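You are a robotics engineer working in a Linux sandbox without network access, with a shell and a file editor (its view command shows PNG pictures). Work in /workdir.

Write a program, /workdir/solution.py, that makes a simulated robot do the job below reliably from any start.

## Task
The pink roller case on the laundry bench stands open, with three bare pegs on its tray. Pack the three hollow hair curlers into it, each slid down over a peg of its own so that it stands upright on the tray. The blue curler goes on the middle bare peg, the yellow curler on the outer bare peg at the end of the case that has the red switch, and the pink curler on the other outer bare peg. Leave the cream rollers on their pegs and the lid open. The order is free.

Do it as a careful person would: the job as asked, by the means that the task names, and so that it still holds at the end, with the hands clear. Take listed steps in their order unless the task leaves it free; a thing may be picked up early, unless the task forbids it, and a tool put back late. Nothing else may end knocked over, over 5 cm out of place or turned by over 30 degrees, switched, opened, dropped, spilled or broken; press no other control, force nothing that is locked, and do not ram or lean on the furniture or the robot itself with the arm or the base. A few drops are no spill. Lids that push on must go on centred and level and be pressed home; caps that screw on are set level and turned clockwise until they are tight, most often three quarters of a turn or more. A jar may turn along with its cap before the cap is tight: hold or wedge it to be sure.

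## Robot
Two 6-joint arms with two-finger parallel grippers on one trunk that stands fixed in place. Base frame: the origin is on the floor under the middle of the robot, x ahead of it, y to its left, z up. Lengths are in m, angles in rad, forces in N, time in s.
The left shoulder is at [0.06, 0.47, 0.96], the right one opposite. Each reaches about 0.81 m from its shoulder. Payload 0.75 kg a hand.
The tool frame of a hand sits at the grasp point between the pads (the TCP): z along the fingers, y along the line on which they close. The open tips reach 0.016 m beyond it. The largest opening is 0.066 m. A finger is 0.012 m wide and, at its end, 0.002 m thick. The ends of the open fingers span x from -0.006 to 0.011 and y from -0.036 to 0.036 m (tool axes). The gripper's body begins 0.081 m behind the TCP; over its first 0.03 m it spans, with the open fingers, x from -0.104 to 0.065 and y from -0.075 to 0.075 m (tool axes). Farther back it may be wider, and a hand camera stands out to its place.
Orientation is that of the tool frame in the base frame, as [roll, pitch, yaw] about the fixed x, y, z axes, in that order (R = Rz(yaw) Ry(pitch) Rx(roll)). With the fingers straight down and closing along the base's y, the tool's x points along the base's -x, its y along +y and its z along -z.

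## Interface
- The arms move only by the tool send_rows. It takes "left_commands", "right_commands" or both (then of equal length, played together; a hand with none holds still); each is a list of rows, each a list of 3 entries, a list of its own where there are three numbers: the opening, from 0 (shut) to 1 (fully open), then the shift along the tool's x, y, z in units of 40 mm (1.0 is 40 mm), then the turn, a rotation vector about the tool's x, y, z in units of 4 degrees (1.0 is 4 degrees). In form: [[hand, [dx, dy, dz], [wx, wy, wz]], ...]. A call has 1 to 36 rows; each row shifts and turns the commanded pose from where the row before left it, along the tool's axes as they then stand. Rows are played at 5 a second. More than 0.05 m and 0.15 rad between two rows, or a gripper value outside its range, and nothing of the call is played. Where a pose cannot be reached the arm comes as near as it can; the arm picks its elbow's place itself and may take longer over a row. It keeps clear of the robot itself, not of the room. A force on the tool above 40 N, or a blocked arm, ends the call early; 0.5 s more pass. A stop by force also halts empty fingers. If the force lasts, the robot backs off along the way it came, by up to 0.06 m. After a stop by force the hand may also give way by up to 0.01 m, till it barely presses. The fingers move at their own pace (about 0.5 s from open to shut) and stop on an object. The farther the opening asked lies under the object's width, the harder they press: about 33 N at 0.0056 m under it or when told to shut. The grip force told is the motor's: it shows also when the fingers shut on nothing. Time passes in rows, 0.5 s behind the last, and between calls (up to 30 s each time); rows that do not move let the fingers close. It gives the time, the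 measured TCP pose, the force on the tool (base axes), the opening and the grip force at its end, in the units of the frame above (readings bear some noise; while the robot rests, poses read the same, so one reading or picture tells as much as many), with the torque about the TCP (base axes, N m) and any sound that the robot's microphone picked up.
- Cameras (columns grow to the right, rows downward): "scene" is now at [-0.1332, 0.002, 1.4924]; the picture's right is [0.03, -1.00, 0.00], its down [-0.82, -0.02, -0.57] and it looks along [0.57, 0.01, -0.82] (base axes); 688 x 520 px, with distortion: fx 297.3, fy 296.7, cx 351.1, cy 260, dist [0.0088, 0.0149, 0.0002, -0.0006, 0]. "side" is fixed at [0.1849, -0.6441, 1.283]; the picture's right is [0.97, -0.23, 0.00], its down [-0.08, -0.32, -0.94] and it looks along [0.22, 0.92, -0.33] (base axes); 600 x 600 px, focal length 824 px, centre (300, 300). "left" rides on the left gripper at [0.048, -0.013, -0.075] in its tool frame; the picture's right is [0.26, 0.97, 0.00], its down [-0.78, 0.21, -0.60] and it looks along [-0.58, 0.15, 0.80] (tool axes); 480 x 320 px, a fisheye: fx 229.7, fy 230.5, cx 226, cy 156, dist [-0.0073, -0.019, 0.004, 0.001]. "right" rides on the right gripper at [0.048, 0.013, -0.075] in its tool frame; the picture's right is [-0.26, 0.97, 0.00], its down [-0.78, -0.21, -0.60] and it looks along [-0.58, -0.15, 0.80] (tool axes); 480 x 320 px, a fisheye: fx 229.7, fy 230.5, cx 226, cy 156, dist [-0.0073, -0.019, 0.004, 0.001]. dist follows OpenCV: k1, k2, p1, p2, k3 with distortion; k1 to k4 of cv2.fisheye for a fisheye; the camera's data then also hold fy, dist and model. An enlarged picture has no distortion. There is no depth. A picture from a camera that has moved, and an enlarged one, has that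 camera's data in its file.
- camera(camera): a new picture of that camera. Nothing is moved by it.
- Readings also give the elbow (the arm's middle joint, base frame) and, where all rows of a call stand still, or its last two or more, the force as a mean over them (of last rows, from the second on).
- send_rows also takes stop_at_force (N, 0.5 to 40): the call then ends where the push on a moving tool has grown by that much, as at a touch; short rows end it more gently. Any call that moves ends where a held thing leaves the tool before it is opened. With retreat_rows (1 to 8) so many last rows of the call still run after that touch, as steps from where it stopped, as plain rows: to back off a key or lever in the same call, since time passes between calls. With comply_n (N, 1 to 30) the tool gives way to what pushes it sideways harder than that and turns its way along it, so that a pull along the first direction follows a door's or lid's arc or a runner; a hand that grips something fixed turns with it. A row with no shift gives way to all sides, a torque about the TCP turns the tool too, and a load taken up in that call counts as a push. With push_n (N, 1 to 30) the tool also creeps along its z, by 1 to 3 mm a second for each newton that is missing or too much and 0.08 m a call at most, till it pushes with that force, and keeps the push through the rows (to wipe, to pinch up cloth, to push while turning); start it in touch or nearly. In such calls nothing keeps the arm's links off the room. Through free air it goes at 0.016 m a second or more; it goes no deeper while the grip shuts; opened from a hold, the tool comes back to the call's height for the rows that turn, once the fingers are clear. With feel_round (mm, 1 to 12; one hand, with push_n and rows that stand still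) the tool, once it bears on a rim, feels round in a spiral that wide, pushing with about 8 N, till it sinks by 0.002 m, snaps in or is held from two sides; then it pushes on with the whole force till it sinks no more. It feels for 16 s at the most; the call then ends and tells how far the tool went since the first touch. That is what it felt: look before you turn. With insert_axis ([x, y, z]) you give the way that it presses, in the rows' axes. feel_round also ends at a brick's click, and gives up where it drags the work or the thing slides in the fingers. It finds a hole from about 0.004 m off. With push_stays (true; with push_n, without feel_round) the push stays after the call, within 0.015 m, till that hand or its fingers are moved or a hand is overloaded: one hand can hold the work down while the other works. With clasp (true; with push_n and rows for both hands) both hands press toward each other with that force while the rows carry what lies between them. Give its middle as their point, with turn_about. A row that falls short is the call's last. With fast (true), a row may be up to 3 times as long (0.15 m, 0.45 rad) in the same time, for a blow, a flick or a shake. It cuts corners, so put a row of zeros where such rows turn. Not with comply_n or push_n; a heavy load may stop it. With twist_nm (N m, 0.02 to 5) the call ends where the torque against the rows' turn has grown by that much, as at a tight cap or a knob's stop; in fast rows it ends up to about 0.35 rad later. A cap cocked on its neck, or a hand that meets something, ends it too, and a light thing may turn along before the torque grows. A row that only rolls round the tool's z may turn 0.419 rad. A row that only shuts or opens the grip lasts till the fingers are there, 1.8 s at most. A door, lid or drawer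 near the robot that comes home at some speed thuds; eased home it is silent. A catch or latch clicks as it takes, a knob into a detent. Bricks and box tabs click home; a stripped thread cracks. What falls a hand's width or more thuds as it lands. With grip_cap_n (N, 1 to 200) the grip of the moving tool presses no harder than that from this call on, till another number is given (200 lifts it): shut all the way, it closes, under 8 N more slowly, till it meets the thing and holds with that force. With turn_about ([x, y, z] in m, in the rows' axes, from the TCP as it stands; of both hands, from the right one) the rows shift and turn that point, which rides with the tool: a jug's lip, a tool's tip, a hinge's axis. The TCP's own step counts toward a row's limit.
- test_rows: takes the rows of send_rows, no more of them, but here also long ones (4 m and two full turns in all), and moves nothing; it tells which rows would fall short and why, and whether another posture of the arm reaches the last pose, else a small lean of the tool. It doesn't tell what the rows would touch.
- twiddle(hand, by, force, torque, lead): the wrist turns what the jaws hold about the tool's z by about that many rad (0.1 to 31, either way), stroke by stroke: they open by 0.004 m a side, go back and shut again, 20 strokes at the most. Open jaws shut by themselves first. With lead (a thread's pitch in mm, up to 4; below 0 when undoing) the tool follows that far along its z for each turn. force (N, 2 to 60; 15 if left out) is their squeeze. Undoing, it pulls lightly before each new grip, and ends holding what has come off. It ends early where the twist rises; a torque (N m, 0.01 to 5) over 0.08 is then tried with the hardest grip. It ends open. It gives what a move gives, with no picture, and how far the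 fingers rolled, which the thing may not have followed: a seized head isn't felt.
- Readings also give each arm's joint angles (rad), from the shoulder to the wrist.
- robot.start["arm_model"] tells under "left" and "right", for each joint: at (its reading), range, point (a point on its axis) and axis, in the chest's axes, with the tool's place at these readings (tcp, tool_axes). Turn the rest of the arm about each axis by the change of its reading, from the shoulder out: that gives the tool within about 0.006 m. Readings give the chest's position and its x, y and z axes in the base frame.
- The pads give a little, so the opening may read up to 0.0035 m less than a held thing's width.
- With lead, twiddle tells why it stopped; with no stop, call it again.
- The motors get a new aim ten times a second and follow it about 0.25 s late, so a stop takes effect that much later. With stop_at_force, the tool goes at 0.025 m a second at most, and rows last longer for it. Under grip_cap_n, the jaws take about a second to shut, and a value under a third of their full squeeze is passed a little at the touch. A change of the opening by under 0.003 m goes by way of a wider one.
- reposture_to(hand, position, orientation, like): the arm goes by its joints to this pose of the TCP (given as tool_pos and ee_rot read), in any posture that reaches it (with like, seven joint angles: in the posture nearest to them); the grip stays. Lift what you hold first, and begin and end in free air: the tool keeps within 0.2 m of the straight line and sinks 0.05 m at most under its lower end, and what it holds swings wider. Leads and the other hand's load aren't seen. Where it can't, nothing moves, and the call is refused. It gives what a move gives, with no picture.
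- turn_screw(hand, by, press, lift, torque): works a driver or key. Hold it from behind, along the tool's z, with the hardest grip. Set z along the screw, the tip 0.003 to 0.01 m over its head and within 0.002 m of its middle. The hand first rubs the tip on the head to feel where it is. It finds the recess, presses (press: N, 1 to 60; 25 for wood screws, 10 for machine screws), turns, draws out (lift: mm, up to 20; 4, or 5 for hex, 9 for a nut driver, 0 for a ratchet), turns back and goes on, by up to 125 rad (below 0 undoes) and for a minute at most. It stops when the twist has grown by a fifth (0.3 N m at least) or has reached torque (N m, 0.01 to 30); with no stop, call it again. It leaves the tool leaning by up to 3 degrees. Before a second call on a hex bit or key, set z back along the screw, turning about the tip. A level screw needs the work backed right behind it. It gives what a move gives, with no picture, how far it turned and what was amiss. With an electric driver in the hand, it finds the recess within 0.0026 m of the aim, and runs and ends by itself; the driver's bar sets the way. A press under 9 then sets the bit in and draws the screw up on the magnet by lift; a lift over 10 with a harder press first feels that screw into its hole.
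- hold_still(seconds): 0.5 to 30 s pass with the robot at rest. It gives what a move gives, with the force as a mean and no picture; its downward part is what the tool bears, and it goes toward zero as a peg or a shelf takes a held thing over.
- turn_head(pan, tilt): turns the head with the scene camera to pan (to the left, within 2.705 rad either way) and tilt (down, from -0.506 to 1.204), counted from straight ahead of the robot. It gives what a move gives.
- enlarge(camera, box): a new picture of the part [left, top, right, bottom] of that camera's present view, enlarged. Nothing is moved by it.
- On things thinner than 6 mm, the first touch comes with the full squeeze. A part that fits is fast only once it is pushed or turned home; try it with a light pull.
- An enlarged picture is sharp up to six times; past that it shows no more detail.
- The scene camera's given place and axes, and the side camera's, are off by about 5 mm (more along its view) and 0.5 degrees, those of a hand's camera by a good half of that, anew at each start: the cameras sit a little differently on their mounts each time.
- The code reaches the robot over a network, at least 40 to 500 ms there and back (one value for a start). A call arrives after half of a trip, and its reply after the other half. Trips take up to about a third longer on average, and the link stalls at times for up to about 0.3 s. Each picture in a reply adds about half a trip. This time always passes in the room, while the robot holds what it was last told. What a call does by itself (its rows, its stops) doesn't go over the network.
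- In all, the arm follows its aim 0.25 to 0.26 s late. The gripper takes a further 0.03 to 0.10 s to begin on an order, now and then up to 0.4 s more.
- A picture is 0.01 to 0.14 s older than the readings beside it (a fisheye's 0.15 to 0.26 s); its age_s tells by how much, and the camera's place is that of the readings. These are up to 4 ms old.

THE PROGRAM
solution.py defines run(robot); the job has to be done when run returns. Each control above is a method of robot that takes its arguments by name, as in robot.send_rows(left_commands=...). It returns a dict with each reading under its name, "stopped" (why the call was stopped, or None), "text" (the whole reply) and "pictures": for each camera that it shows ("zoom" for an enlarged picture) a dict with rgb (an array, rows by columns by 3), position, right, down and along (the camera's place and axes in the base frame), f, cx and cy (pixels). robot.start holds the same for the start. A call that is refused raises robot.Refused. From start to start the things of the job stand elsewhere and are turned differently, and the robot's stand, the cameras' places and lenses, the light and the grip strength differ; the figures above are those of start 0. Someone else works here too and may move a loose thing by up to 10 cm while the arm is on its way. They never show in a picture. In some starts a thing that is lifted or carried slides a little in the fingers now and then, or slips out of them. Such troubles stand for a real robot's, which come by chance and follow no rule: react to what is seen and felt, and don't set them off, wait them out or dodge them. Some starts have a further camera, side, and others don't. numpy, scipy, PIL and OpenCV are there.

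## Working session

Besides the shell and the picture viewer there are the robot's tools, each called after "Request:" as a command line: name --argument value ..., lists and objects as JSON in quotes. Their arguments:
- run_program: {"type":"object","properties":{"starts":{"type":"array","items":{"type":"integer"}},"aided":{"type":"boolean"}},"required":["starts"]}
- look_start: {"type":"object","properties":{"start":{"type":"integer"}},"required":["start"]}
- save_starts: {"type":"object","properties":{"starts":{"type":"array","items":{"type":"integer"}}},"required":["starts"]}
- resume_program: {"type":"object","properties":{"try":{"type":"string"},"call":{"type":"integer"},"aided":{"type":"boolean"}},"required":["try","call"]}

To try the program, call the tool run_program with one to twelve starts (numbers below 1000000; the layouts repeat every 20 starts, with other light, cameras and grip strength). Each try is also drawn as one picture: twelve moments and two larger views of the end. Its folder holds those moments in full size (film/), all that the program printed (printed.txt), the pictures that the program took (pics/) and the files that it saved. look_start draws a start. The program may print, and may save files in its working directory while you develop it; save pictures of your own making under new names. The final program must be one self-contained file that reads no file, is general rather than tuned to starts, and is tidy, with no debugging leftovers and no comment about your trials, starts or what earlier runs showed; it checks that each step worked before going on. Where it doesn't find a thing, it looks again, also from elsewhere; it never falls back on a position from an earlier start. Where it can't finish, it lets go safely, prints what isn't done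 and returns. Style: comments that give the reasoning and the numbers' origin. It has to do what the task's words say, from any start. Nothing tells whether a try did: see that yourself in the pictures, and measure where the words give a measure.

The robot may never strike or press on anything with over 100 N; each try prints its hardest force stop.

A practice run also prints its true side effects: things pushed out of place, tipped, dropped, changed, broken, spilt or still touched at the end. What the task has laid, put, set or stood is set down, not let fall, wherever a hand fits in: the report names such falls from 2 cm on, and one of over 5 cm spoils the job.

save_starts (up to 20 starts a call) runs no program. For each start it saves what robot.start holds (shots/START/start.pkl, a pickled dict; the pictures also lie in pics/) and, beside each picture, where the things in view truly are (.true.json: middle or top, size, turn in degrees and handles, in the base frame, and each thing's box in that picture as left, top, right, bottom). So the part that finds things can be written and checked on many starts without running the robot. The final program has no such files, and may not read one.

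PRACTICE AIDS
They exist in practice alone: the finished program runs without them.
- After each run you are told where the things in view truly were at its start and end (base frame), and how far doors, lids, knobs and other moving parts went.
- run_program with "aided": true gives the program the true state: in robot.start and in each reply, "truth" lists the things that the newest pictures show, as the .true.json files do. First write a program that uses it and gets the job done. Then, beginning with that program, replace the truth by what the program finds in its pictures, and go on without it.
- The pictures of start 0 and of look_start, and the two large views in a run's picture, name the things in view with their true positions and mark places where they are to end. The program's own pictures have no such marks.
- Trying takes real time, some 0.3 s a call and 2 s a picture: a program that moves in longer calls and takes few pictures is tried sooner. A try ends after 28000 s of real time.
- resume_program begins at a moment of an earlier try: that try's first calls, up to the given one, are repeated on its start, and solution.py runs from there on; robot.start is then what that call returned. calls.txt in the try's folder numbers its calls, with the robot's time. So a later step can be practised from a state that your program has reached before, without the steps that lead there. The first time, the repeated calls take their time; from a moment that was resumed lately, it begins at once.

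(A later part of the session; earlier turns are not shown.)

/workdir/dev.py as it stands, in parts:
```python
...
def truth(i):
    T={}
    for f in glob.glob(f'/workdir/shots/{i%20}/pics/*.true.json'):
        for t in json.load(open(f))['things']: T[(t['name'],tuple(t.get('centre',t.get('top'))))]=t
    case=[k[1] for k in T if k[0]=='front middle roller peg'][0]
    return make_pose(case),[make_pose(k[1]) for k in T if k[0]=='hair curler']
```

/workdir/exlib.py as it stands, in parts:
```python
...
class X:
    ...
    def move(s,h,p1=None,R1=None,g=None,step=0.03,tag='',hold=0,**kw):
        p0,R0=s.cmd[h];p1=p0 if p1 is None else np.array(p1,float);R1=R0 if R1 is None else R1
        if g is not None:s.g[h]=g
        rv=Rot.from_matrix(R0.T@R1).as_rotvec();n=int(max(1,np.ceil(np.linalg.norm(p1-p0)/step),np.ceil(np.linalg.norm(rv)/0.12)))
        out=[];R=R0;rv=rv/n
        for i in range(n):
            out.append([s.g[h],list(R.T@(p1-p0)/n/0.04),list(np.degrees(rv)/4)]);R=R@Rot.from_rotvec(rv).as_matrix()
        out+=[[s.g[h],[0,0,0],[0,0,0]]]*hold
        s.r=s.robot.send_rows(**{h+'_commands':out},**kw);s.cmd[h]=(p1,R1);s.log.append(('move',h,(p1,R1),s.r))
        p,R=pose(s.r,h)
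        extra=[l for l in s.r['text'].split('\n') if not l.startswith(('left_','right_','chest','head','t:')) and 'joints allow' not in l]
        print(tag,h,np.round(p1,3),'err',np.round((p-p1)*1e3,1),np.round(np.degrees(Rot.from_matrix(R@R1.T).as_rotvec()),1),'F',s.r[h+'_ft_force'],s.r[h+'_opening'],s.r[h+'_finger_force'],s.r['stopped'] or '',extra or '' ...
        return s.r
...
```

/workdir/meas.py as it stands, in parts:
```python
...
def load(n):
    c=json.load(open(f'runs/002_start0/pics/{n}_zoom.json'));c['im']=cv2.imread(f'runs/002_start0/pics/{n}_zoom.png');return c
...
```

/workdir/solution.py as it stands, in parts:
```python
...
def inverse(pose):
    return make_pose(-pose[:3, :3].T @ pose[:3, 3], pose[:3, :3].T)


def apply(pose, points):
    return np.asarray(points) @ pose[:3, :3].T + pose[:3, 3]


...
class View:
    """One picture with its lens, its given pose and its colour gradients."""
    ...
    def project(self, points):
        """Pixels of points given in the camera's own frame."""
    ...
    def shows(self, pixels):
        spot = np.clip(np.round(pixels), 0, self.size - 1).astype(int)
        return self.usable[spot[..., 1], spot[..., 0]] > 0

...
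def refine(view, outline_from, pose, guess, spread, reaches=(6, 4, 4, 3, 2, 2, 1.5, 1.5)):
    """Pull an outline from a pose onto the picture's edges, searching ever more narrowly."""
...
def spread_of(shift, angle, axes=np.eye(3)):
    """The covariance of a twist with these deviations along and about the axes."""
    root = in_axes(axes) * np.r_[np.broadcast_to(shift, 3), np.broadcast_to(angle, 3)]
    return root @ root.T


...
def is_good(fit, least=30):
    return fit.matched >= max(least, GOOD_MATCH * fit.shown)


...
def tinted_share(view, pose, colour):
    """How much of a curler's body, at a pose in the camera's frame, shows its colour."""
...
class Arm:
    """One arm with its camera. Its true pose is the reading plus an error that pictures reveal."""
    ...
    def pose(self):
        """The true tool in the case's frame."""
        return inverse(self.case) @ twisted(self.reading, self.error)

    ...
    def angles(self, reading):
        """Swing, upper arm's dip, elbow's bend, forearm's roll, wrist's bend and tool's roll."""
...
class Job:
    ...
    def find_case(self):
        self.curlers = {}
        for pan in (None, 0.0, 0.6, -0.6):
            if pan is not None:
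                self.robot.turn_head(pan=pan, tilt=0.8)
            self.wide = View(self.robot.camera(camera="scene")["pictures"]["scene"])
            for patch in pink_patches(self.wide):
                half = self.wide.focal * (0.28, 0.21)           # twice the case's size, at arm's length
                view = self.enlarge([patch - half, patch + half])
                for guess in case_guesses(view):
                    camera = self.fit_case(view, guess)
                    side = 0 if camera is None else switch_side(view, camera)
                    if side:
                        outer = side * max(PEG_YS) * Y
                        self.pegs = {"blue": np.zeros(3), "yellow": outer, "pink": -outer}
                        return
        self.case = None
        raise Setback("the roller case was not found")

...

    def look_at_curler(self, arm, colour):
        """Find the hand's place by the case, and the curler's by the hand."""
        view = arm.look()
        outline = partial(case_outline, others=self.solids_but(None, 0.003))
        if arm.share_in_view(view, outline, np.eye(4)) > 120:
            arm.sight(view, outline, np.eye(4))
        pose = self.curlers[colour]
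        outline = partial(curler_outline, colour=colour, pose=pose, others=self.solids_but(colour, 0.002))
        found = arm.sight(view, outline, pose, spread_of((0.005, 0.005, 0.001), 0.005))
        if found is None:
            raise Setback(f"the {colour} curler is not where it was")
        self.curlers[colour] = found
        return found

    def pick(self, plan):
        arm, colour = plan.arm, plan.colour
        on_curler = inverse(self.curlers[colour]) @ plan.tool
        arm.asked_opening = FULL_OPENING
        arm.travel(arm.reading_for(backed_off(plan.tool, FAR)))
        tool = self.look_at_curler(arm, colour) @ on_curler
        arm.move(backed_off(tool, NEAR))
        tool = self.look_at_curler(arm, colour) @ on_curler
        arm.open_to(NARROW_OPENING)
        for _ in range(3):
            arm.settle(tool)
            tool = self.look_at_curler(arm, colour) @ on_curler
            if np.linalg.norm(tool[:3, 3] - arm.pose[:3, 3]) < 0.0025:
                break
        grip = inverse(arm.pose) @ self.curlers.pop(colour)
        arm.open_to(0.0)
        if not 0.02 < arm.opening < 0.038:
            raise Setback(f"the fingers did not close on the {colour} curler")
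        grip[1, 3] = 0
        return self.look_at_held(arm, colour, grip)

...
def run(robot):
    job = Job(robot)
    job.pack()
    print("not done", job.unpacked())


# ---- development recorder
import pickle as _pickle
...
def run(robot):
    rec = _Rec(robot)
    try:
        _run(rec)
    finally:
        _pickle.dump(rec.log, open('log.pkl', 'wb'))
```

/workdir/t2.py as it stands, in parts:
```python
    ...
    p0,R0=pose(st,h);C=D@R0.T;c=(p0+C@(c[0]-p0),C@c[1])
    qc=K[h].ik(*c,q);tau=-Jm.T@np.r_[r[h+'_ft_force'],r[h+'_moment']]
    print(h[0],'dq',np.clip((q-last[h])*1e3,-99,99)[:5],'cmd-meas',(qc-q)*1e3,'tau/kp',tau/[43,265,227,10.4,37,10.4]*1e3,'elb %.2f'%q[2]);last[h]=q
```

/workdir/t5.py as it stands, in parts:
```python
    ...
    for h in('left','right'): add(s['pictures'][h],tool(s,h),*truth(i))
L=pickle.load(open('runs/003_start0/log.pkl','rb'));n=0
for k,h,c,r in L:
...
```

```bash
cd /workdir; cat > replay.py <<'EOF'
"""replay.py RUN [-i a:b] [-q] [-s src]: re-run the run's own solution on its recorded replies, with diagnostics"""
import sys,pickle,glob,types,numpy as np,cv2,argparse
ap=argparse.ArgumentParser();ap.add_argument('run');ap.add_argument('-i');ap.add_argument('-m',action='store_true');ap.add_argument('-s');ap.add_argument('-o',default='v/a.png');ap.add_argument('-z',type=float,default=1.0);ap.add_argument('-c',type=int,default=4)
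a=ap.parse_args()
d=glob.glob(f'runs/{int(a.run):03d}_*')[0]
np.set_printoptions(suppress=True,linewidth=220,formatter={'float':lambda v:'%5.1f'%v})
S=types.ModuleType('S');src=open(a.s or d+'/solution.py').read().split('# ---- development recorder')[0];exec(compile(src,'S','exec'),S.__dict__)
L=pickle.load(open(d+'/log.pkl','rb'))
class Done(BaseException):pass
class R:
    start=L[0][2];i=0;Refused=type('Refused',(Exception,),{});last=None
    def __getattr__(s,n):
        def f(**kw):
            R.i+=1
            if R.i>=len(L) or L[R.i][0]!=n: print('replay ends at',R.i,n);raise Done
            r=R.last=L[R.i][2]
            if r['stopped']: print(R.i,'STOPPED',r['stopped'])
            ex=[l for l in r['text'].split('\n') if not l.startswith(('left_','right_','chest','head','t:','taken')) and 'joints allow' not in l and 'times; it' not in l]
            if ex: print(R.i,ex)
            return r
        return f
IM={}
oi=S.View.__init__
def init(s,p): oi(s,p);s.i=R.i;s.z=a.z*480/p['rgb'].shape[1];s.im=cv2.resize(np.ascontiguousarray(p['rgb'][:,:,::-1]),None,fx=s.z,fy=s.z,interpolation=cv2.INTER_AREA if s.z<1 else cv2.INTER_CUBIC);cv2.putText(s.im,str(R.i),(3,16),0,.6,(0,255,0),2);IM[R.i]=s.im
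S.View.__init__=init
def draw(v,pose,of,col):
    o=of(S.inverse(pose)[:3,3])
    if not len(o):return
    px=v.project(S.apply(pose,o[::1 if a.z>1.5 else 2,0]))
    for p in px[v.shows(px)]: cv2.circle(v.im,tuple(np.round(((p+.5)*v.z-.5)*8).astype(int).tolist()),6,col,-1,cv2.LINE_AA,3)
ofit=S.fit_outline;notes=[]
def fit(v,of,g,sp,*k,**kw):
    f=ofit(v,of,g,sp,*k,**kw);n=getattr(of,'func',of).__name__[:4]
    if n=='curl':n=of.keywords['colour'][:4]
    notes.append('%s %d/%d=%.2f'%(n,f.matched,f.shown,f.matched/max(f.shown,1)));draw(v,f.pose,of,(0,255,0) if S.is_good(f) else (0,0,255));return f
S.fit_outline=fit
ofc=S.find_curler
def fc(v,cam,col,oth,*k,**kw):
    p=ofc(v,cam,col,oth,*k,**kw)
    if p is not None:
        of=S.partial(S.curler_outline,colour=col,pose=p,others=oth);g=S.inverse(cam)@p;draw(v,g,of,(255,255,0));f=S.refine(v,of,g,g,S.spread_of(1e-4,1e-3),(1.5,))
        print(R.i,'found',col,p[:3,3]*1e3,'tilt %.0f'%np.degrees(np.arccos(min(1,abs(p[2,2])))),'%d/%d=%.2f'%(f.matched,f.shown,f.matched/max(f.shown,1)),'tint %.2f'%S.tinted_share(v,g,col),cmp(p),' '.join(notes))
    else: print(R.i,'not found',col)
    notes.clear();return p
S.find_curler=fc
def things(r):
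    t=r.get('truth') or []
    return t['things'] if isinstance(t,dict) else t
O=[t['top'] for t in things(L[0][2]) if t['name']=='front middle roller peg']
def cmp(p):
    T=[t for t in things(R.last) if t['name']=='hair curler']
    if not T or not O:return ''
    t=min(T,key=lambda t:np.linalg.norm(np.array(t['centre'])-O[0]-p[:3,3]))
    return 'est-true %s true tilt %s'%((p[:3,3]+O[0]-t['centre'])*1e3,t['tilt'])
def wrap(name,get):
    o=getattr(S.Job,name,None)
    if o is None:return
    def f(s,arm,*k,**kw):
        try: x=o(s,arm,*k,**kw)
        except Exception: print(R.i,name,'FAILED',' '.join(notes));notes.clear();raise
        p=get(arm,x);g=S.inverse(arm.pose)@p
        print(R.i,name[8:12],'|'.join(notes),'at',p[:3,3]*1e3,'tilt %.1f'%np.degrees(np.arccos(min(1,abs(p[2,2])))),cmp(p),'in hand',g[:3,3]*1e3,'%.1f %.1f'%(np.degrees(np.arctan2(-g[0,2],-g[2,2])),np.degrees(g[1,2])),'op',arm.opening);notes.clear();return x
    setattr(S.Job,name,f)
wrap('look_at_curler',lambda arm,x:x);wrap('look_at_held',lambda arm,x:arm.pose@(x if isinstance(x,np.ndarray) else arm.grip))
if a.m:
    om=S.Arm.move
    def mv(s,pose,*k,**kw):
        p0=s.pose[:3,3].copy();x=om(s,pose,*k,**kw);print('   ',R.i,'move',(pose[:3,3]-p0)*1e3,'err',(s.pose[:3,3]-pose[:3,3])*1e3,'F',R.last[s.side+'_ft_force'],'bend %.2f'%s.angles(s.reading)[2]);return x
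    S.Arm.move=mv
try: S.run(R())
except Done: pass
if a.i:
    if ':' in a.i: lo,hi=map(int,a.i.split(':'));ims=[IM[i] for i in IM if lo<=i<=hi]
    else: ims=[IM[int(i)] for i in a.i.split(',')]
    h=max(i.shape[0] for i in ims);w=max(i.shape[1] for i in ims);ims=[np.pad(i,((0,h-i.shape[0]),(0,w-i.shape[1]),(0,0))) for i in ims]
    c=min(a.c,len(ims))
    while len(ims)%c: ims.append(ims[0]*0)
    cv2.imwrite(a.o,np.vstack([np.hstack(ims[r:r+c]) for r in range(0,len(ims),c)]))
EOF
python3 replay.py 4 -m -i 1:62 | cut -c1-200 | grep -v "^{" | head -70
```

```text
5 found blue [-67.6 -165.2  -9.5] tilt 0 130/154=0.85 tint 1.00 est-true [  0.4  -0.2  -0.5] true tilt 0 case 465/680=0.68 case 478/680=0.70
5 found yellow [-118.5 -114.8  -9.2] tilt 0 117/154=0.76 tint 1.00 est-true [  0.5   0.2  -0.2] true tilt 0 
5 found pink [-117.0 -70.0  -8.8] tilt 1 111/154=0.73 tint 1.00 est-true [ -0.0  -0.0   0.2] true tilt 0 
pink left 1.2060557683901156 29.999999999999993
7 curl fing 96/108=0.89|case 225/387=0.58|pink 91/154=0.60 at [-118.1 -69.3  -8.8] tilt 0.4 est-true [ -1.1   0.7   0.2] true tilt 0 in hand [ -7.6  -0.3 162.5] 31.7 -3.1 op 0.066
    8 move [ 13.5 -51.3 -69.5] err [  1.7   1.4  -0.6] F [-6.5, 10.5, -0.8] bend 1.49
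9 curl case 77/138=0.56|pink 92/154=0.60 at [-118.1 -68.9  -8.5] tilt 0.3 est-true [ -1.1   1.1   0.5] true tilt 0 in hand [ -3.6  -4.7  75.9] 29.3 -0.3 op 0.066
    11 move [  8.8 -38.7 -45.9] err [  0.2   1.0  -1.3] F [-8.9, 12.8, 0.2] bend 1.40
    12 move [ -0.2  -1.0   1.3] err [  0.3  -1.7   0.9] F [-0.9, 3.0, -0.6] bend 1.39
    13 move [ -0.3   1.7  -0.9] err [ -1.0   1.5  -2.0] F [7.4, -10.2, -2.0] bend 1.40
14 curl pink 91/154=0.60 at [-118.8 -69.3  -8.6] tilt 0.3 est-true [ -1.8   0.7   0.4] true tilt 0 in hand [  6.6  -0.4  16.4] 29.5 -0.1 op 0.05
16 held pink 68/100=0.69 at [-118.6 -69.1  -8.4] tilt 1.8 est-true [ -0.6   0.9  -0.4] true tilt 2 in hand [  4.4   0.1  15.5] 27.8 1.0 op 0.0286
    17 move [  0.0   0.0  93.9] err [ -0.8  -0.8  -3.5] F [-0.6, 0.5, -8.6] bend 1.23
18 held pink 74/99=0.75|case 202/345=0.59 at [-120.7 -71.3  80.8] tilt 1.8 est-true [ -0.7  -0.3  -1.2] true tilt 2 in hand [  4.3   0.2  15.4] 27.6 0.9 op 0.0286
    19 move [119.2 139.7   4.2] err [  2.3   1.1   2.6] F [0.3, -0.3, -2.9] bend 1.35
20 held pink 54/99=0.55|case 104/205=0.51 at [  3.4  71.4  87.5] tilt 0.1 est-true [  1.4  -0.6   0.5] true tilt 2 in hand [  4.2   0.5  15.7] 27.7 0.3 op 0.0286
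    21 move [ -3.4  -1.5  -8.5] err [ -2.7   0.2  -4.2] F [11.0, -7.1, 4.1] bend 1.39
    22 move [  2.7  -0.2   4.2] err [  1.4   0.4   4.1] F [-12.9, 9.2, -5.1] bend 1.36
    23 move [ -1.4  -0.4  -4.1] err [ -1.3  -0.3  -2.7] F [5.5, -3.0, 5.6] bend 1.38
24 held pink 52/99=0.53|case 76/157=0.49 at [ -1.0  69.9  77.4] tilt 0.3 est-true [  2.0  -0.1   1.4] true tilt 2 in hand [  4.2   0.5  15.7] 27.7 0.3 op 0.0286
miss 0.048 [ -1.0   0.1  -1.6]
    25 move [  1.0   0.2 -21.4] err [  0.8  -0.1   5.1] F [1.8, -2.3, 6.9] bend 1.42
    26 move [ -0.8   0.1  -5.1] err [ -0.2   1.0  -1.4] F [2.5, -2.3, 6.3] bend 1.44
    27 move [  0.2  -1.0   1.4] err [  0.4  -0.3   0.8] F [-12.3, 9.1, -3.9] bend 1.42
28 held pink 57/99=0.58|case 56/120=0.47 at [ -0.2  71.0  57.6] tilt 1.0 est-true [  0.8   1.0   2.6] true tilt 2 in hand [  4.2   0.5  15.4] 27.3 0.2 op 0.0286
miss 0.025 [  0.2   0.7   1.6]
    29 move [  0.4  -1.2 -25.5] err [  1.2   0.1   1.5] F [5.8, -2.4, 9.9] bend 1.45
    30 move [ -1.2  -0.1  -1.5] err [  0.9  -0.3   1.5] F [-11.3, 8.6, 0.0] bend 1.44
    31 move [ -0.9   0.3  -1.5] err [  0.8  -0.4   1.3] F [11.3, -8.3, 11.5] bend 1.45
32 held pink 59/100=0.59|case 51/111=0.46 at [  0.0  69.3  31.2] tilt 0.2 est-true [  0.0   0.3   0.2] true tilt 0 in hand [  4.5   0.4  14.9] 28.3 0.6 op 0.0286
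miss 0.001 [  0.0  -0.9  -0.8]
    35 move [-73.9  59.1 116.4] err [ -0.5   1.1   1.1] F [11.4, -9.5, 5.1] bend 1.57
37 found blue [-67.5 -165.3  -9.4] tilt 0 130/154=0.85 tint 1.00 est-true [  0.5  -0.3  -0.4] true tilt 0 case 434/680=0.64
37 found yellow [-118.4 -114.8  -9.1] tilt 0 119/154=0.78 tint 1.00 est-true [  0.6   0.2  -0.1] true tilt 0 
37 found pink [ -0.1  68.6  31.2] tilt 1 103/154=0.67 tint 1.00 est-true [ -0.1  -0.4   0.2] true tilt 0 
yellow left 1.1025503599293085 34.999999999999986
39 curl case 145/261=0.56|yell 114/154=0.74 at [-117.3 -117.1  -9.9] tilt 0.3 est-true [  1.7  -2.1  -0.9] true tilt 0 in hand [-14.6  -0.9 160.8] 32.2 -0.1 op 0.066
    40 move [ 36.3 -45.8 -63.8] err [  0.5  -1.6   1.1] F [-5.4, 7.8, 1.9] bend 1.42
41 curl case 74/141=0.53|yell 118/154=0.77 at [-117.8 -116.7  -9.8] tilt 0.3 est-true [  1.2  -1.7  -0.8] true tilt 0 in hand [  7.6  -2.5  75.0] 35.5 0.1 op 0.066
    43 move [ 21.3 -28.8 -47.1] err [ -2.2   0.9  -2.0] F [-7.7, 14.4, 1.2] bend 1.31
    44 move [  2.2  -0.9   2.0] err [  0.8  -1.3   0.6] F [-7.6, 14.6, -0.6] bend 1.30
    45 move [ -0.8   1.3  -0.6] err [ -1.2   1.1  -3.1] F [6.8, -11.9, 0.0] bend 1.31
46 curl yell 104/154=0.68 at [-118.7 -116.4  -9.8] tilt 0.4 est-true [  0.3  -1.4  -0.8] true tilt 0 in hand [  7.1  -0.6  13.3] 35.4 0.4 op 0.05
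    47 move [  0.2  -1.0   3.7] err [  0.8   0.7  -0.6] F [-2.5, 4.4, -7.3] bend 1.30
48 curl yell 110/154=0.71 at [-118.8 -116.2  -9.8] tilt 0.5 est-true [  0.2  -1.2  -0.8] true tilt 0 in hand [  9.9  -0.9  15.4] 35.1 -0.3 op 0.05
50 held yell 75/107=0.70 at [-118.2 -114.4  -8.9] tilt 0.6 est-true [ -0.2  -1.4  -0.9] true tilt 0 in hand [ 10.9   0.2  15.1] 35.1 -0.1 op 0.0286
    51 move [  0.0   0.0  94.1] err [ -0.2  -0.1  -6.0] F [0.1, 1.2, -9.0] bend 1.12
    52 move [  0.2   0.1   6.0] err [  0.7   0.1   2.3] F [4.3, -10.6, -2.2] bend 1.11
53 held yell 84/107=0.79|case 215/367=0.59 at [-118.0 -115.7  85.5] tilt 0.6 est-true [  2.0  -1.7  -2.5] true tilt 0 in hand [ 10.7   0.2  15.3] 35.0 -0.1 op 0.0286
    54 move [117.8  45.8  -0.5] err [ -0.1   1.0   1.1] F [-13.2, 12.4, -5.1] bend 0.94
55 held yell 81/107=0.76|case 154/231=0.67 at [  0.6 -68.5  88.8] tilt 0.9 est-true [  1.6  -0.5  -1.2] true tilt 2 in hand [ 10.7   0.2  15.2] 34.9 -0.1 op 0.0286
    56 move [ -0.6  -1.8  -9.8] err [  0.1   0.2  -1.0] F [0.3, 1.3, 4.7] bend 0.95
57 held yell 82/107=0.77|case 152/217=0.70 at [ -0.1 -69.2  78.1] tilt 0.2 est-true [  0.9  -0.2  -0.9] true tilt 1 in hand [ 10.8   0.2  15.2] 34.9 -0.1 op 0.0286
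miss 0.048 [ -0.2   0.9  -0.9]
    58 move [  0.0  -0.8 -22.1] err [  0.2  -0.7   0.9] F [3.1, -2.8, 6.9] bend 1.00
59 held yell 82/107=0.78|case 140/204=0.69 at [  0.6 -70.5  56.8] tilt 0.4 est-true [  1.6  -0.5  -1.2] true tilt 1 in hand [ 10.7   0.2  15.2] 34.9 -0.1 op 0.0286
miss 0.025 [  0.8  -0.5   0.8]
    60 move [ -0.5   0.5 -24.8] err [ -0.0   0.2   0.3] F [2.5, -2.7, 5.8] bend 1.06
61 held yell 79/107=0.75|case 107/181=0.59 at [ -0.2 -69.4  32.9] tilt 0.2 est-true [  0.8  -0.4  -1.1] true tilt 1 in hand [ 11.1   0.1  14.8] 35.1 0.0 op 0.0286
miss 0.001 [ -0.2   0.5   0.9]
    64 move [-61.9  73.4 115.2] err [ -0.0   1.0   1.0] F [11.2, -14.2, 2.7] bend 1.29
66 found blue [-67.5 -165.3  -9.4] tilt 0 133/154=0.86 tint 1.00 est-true [  0.5  -0.3  -0.4] true tilt 0 case 389/611=0.64
66 found yellow [  0.1 -69.8  31.1] tilt 0 120/154=0.78 tint 1.00 est-true [  0.1   0.2   0.1] true tilt 0 
66 found pink [  0.1  68.6  31.2] tilt 1 103/154=0.67 tint 1.00 est-true [  0.1  -0.4   0.2] true tilt 0 
blue left 2.2302218976475285 39.99999999999999
68 curl case 178/300=0.59|blue 106/154=0.69 at [-64.7 -167.2 -10.9] tilt 0.4 est-true [  3.3  -2.2  -1.9] true tilt 0 in hand [ -2.8  -2.6 159.3] 38.3 0.8 op 0.0656
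    69 move [ 46.1 -40.1 -58.6] err [ -0.2  -0.3  -0.9] F [-6.5, 12.5, 0.2] bend 1.10
70 curl case 70/128=0.55|blue 116/154=0.76 at [-65.5 -166.2 -11.1] tilt 0.4 est-true [  2.5  -1.2  -2.1] true tilt 0 in hand [ 11.8  -1.4  73.8] 40.3 0.3 op 0.0656
    72 move [ 26.4 -25.0 -45.6] err [ -1.4   0.7  -0.7] F [-10.9, 20.3, -0.8] bend 0.94
    73 move [  1.4  -0.7   0.7] err [  0.4  -0.3  -0.2] F [-9.5, 20.9, 0.5] bend 0.94
```

View /workdir/v/a.png

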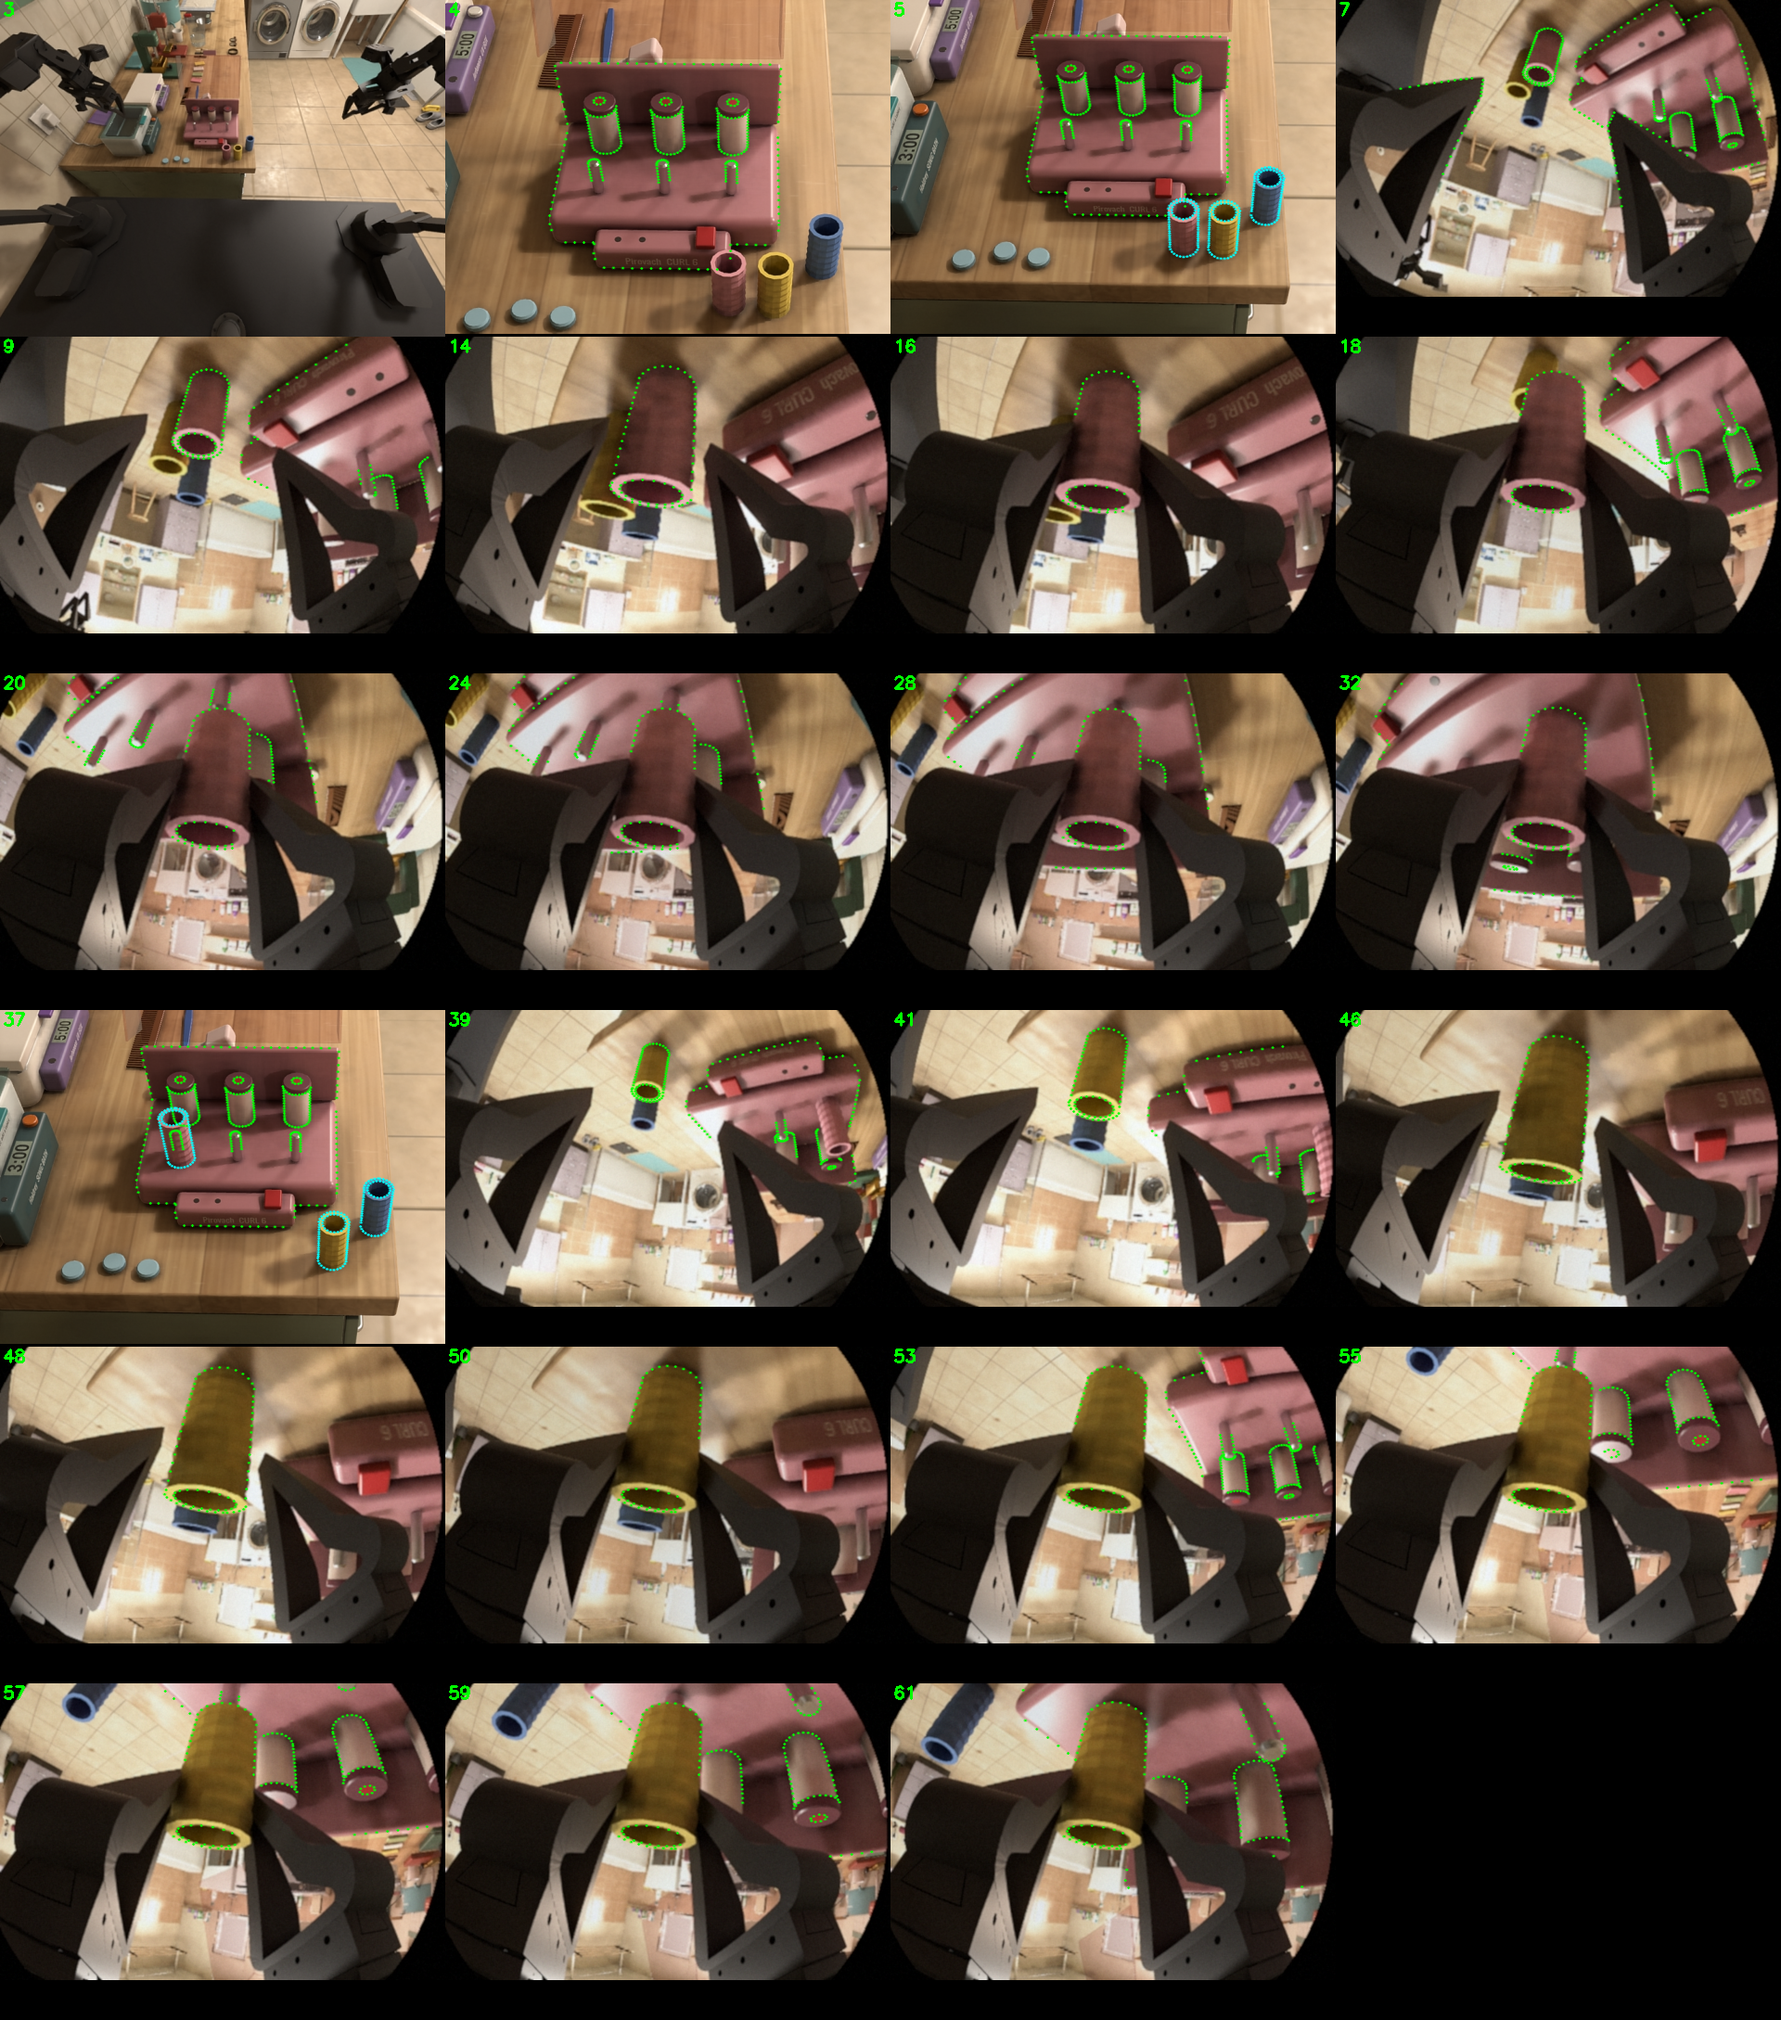

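```bash
cd /workdir && ls && wc -l src/*.py && cat mk.sh rec.py && cat src/p1_geom.py
```

```text
dev.py
exlib.py
grid.py
kin.py
meas.py
mk.sh
mont.py
pics
rec.py
replay.py
runs
shots
sol.py
solution.py
src
start0
t1.py
t2.py
t3.py
t4.py
t5.py
v
  102 src/p1_geom.py
  339 src/p2_vision.py
  113 src/p3_search.py
  192 src/p4_arm.py
  117 src/p5_plan.py
  230 src/p6_job.py
 1093 total
cd /workdir; cat src/p*.py > solution.py; for f in "$@"; do cat $f >> solution.py; done; python3 -c "import solution"


# ---- development recorder
import pickle as _pickle
_run = run
class _Rec:
    def __init__(s, robot):
        s._r = robot; s.start = robot.start; s.Refused = robot.Refused; s.log = [('start', {}, robot.start)]
    def __getattr__(s, name):
        def call(**kw):
            r = getattr(s._r, name)(**kw); s.log.append((name, kw, r)); return r
        return call
def run(robot):
    rec = _Rec(robot)
    try:
        _run(rec)
    finally:
        _pickle.dump(rec.log, open('log.pkl', 'wb'))
import itertools
from collections import namedtuple
from functools import cache, partial

import cv2
import numpy as np
from scipy.spatial.transform import Rotation

# ------------------------------------------------------------------ shapes
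# All sizes are in metres and were measured in enlarged pictures.

CURLER_LENGTH = 0.062
CURLER_RADIUS = 0.0166          # mean over the twelve-sided rim
CURLER_WAIST = 0.0161           # mean over the ribs and grooves of its side
CURLER_BORE = 0.0127
LYING_HEIGHT = 0.015            # of its axis, when it lies on a flat

# The case's frame lies at the foot of the middle bare peg: x points to the
# cream rollers, y along the row of pegs, z up.
PEG_YS = (-0.07, 0.0, 0.07)
PEG_RADIUS, PEG_HEIGHT, PEG_CHAMFER = 0.0058, 0.040, 0.002
ROLLER_X, ROLLER_RADIUS, ROLLER_HEIGHT = 0.072, 0.016, 0.058
CAP_RADIUS, CAP_BOTTOM, DOT_RADIUS = 0.017, 0.051, 0.0058
BENCH_Z = -0.040
SWITCH_X, SWITCH_Y, SWITCH_Z = -0.060, 0.045, -0.003

Box = namedtuple("Box", "low high rounding")
Cylinder = namedtuple("Cylinder", "foot axis length radius")

TRAY = Box((-0.044, -0.12, BENCH_Z), (0.116, 0.12, 0.0), 0.011)
BACK_WALL = Box((0.106, -0.12, -0.01), (0.116, 0.12, 0.074), 0.004)
CONSOLE = Box((-0.076, -0.07, BENCH_Z), (-0.044, 0.07, -0.010), 0.006)

# The open lid, in a frame on its hinge that leans back with it.
LID = Box((-0.042, -0.125, 0.0), (0.01, 0.125, 0.175), 0.0)
LID_HINGE, LID_LEAN = (0.116, 0.0, 0.075), np.radians(25)

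X, Y, Z = np.eye(3)


# ------------------------------------------------------------------- poses
# A pose is a 4 x 4 matrix. A twist is a shift followed by a rotation vector.

def unit(v):
    return v / np.maximum(np.linalg.norm(v, axis=-1, keepdims=True), 1e-12)


def make_pose(place=(0, 0, 0), axes=np.eye(3)):
    pose = np.eye(4)
    pose[:3, :3], pose[:3, 3] = axes, place
    return pose


def inverse(pose):
    return make_pose(-pose[:3, :3].T @ pose[:3, 3], pose[:3, :3].T)


def apply(pose, points):
    return np.asarray(points) @ pose[:3, :3].T + pose[:3, 3]


def turn(vector):
    return cv2.Rodrigues(np.asarray(vector, float))[0]


def twisted(pose, twist):
    """The pose shifted, and turned about its own origin, in the parent's axes."""
    return make_pose(pose[:3, 3] + twist[:3], turn(twist[3:]) @ pose[:3, :3])


def twist_between(start, end):
    rotation = Rotation.from_matrix(end[:3, :3] @ start[:3, :3].T).as_rotvec()
    return np.r_[end[:3, 3] - start[:3, 3], rotation]


def shifted(pose, shift):
    return make_pose(pose[:3, 3] + shift, pose[:3, :3])


def axes_around(z, x_hint=X):
    """Axes with this z, and with x as near to the hint as it can be."""
    z = unit(z)
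    if abs(z @ unit(x_hint)) > 0.99:
        x_hint = np.roll(x_hint, 1)
    y = unit(np.cross(z, x_hint))
    return np.column_stack([np.cross(y, z), y, z])


def angle_between(a, b):
    return np.arccos(np.clip(unit(a) @ unit(b), -1, 1))


def heading(angle):
    return np.array([np.cos(angle), np.sin(angle), 0.0])


def curler_solid(pose, margin=0.0):
    """A curler's pose has its origin in the curler's middle and z along the tube."""
    half = CURLER_LENGTH / 2 + margin
    return Cylinder(apply(pose, -half * Z), pose[:3, 2], 2 * half, CURLER_RADIUS + margin)
```

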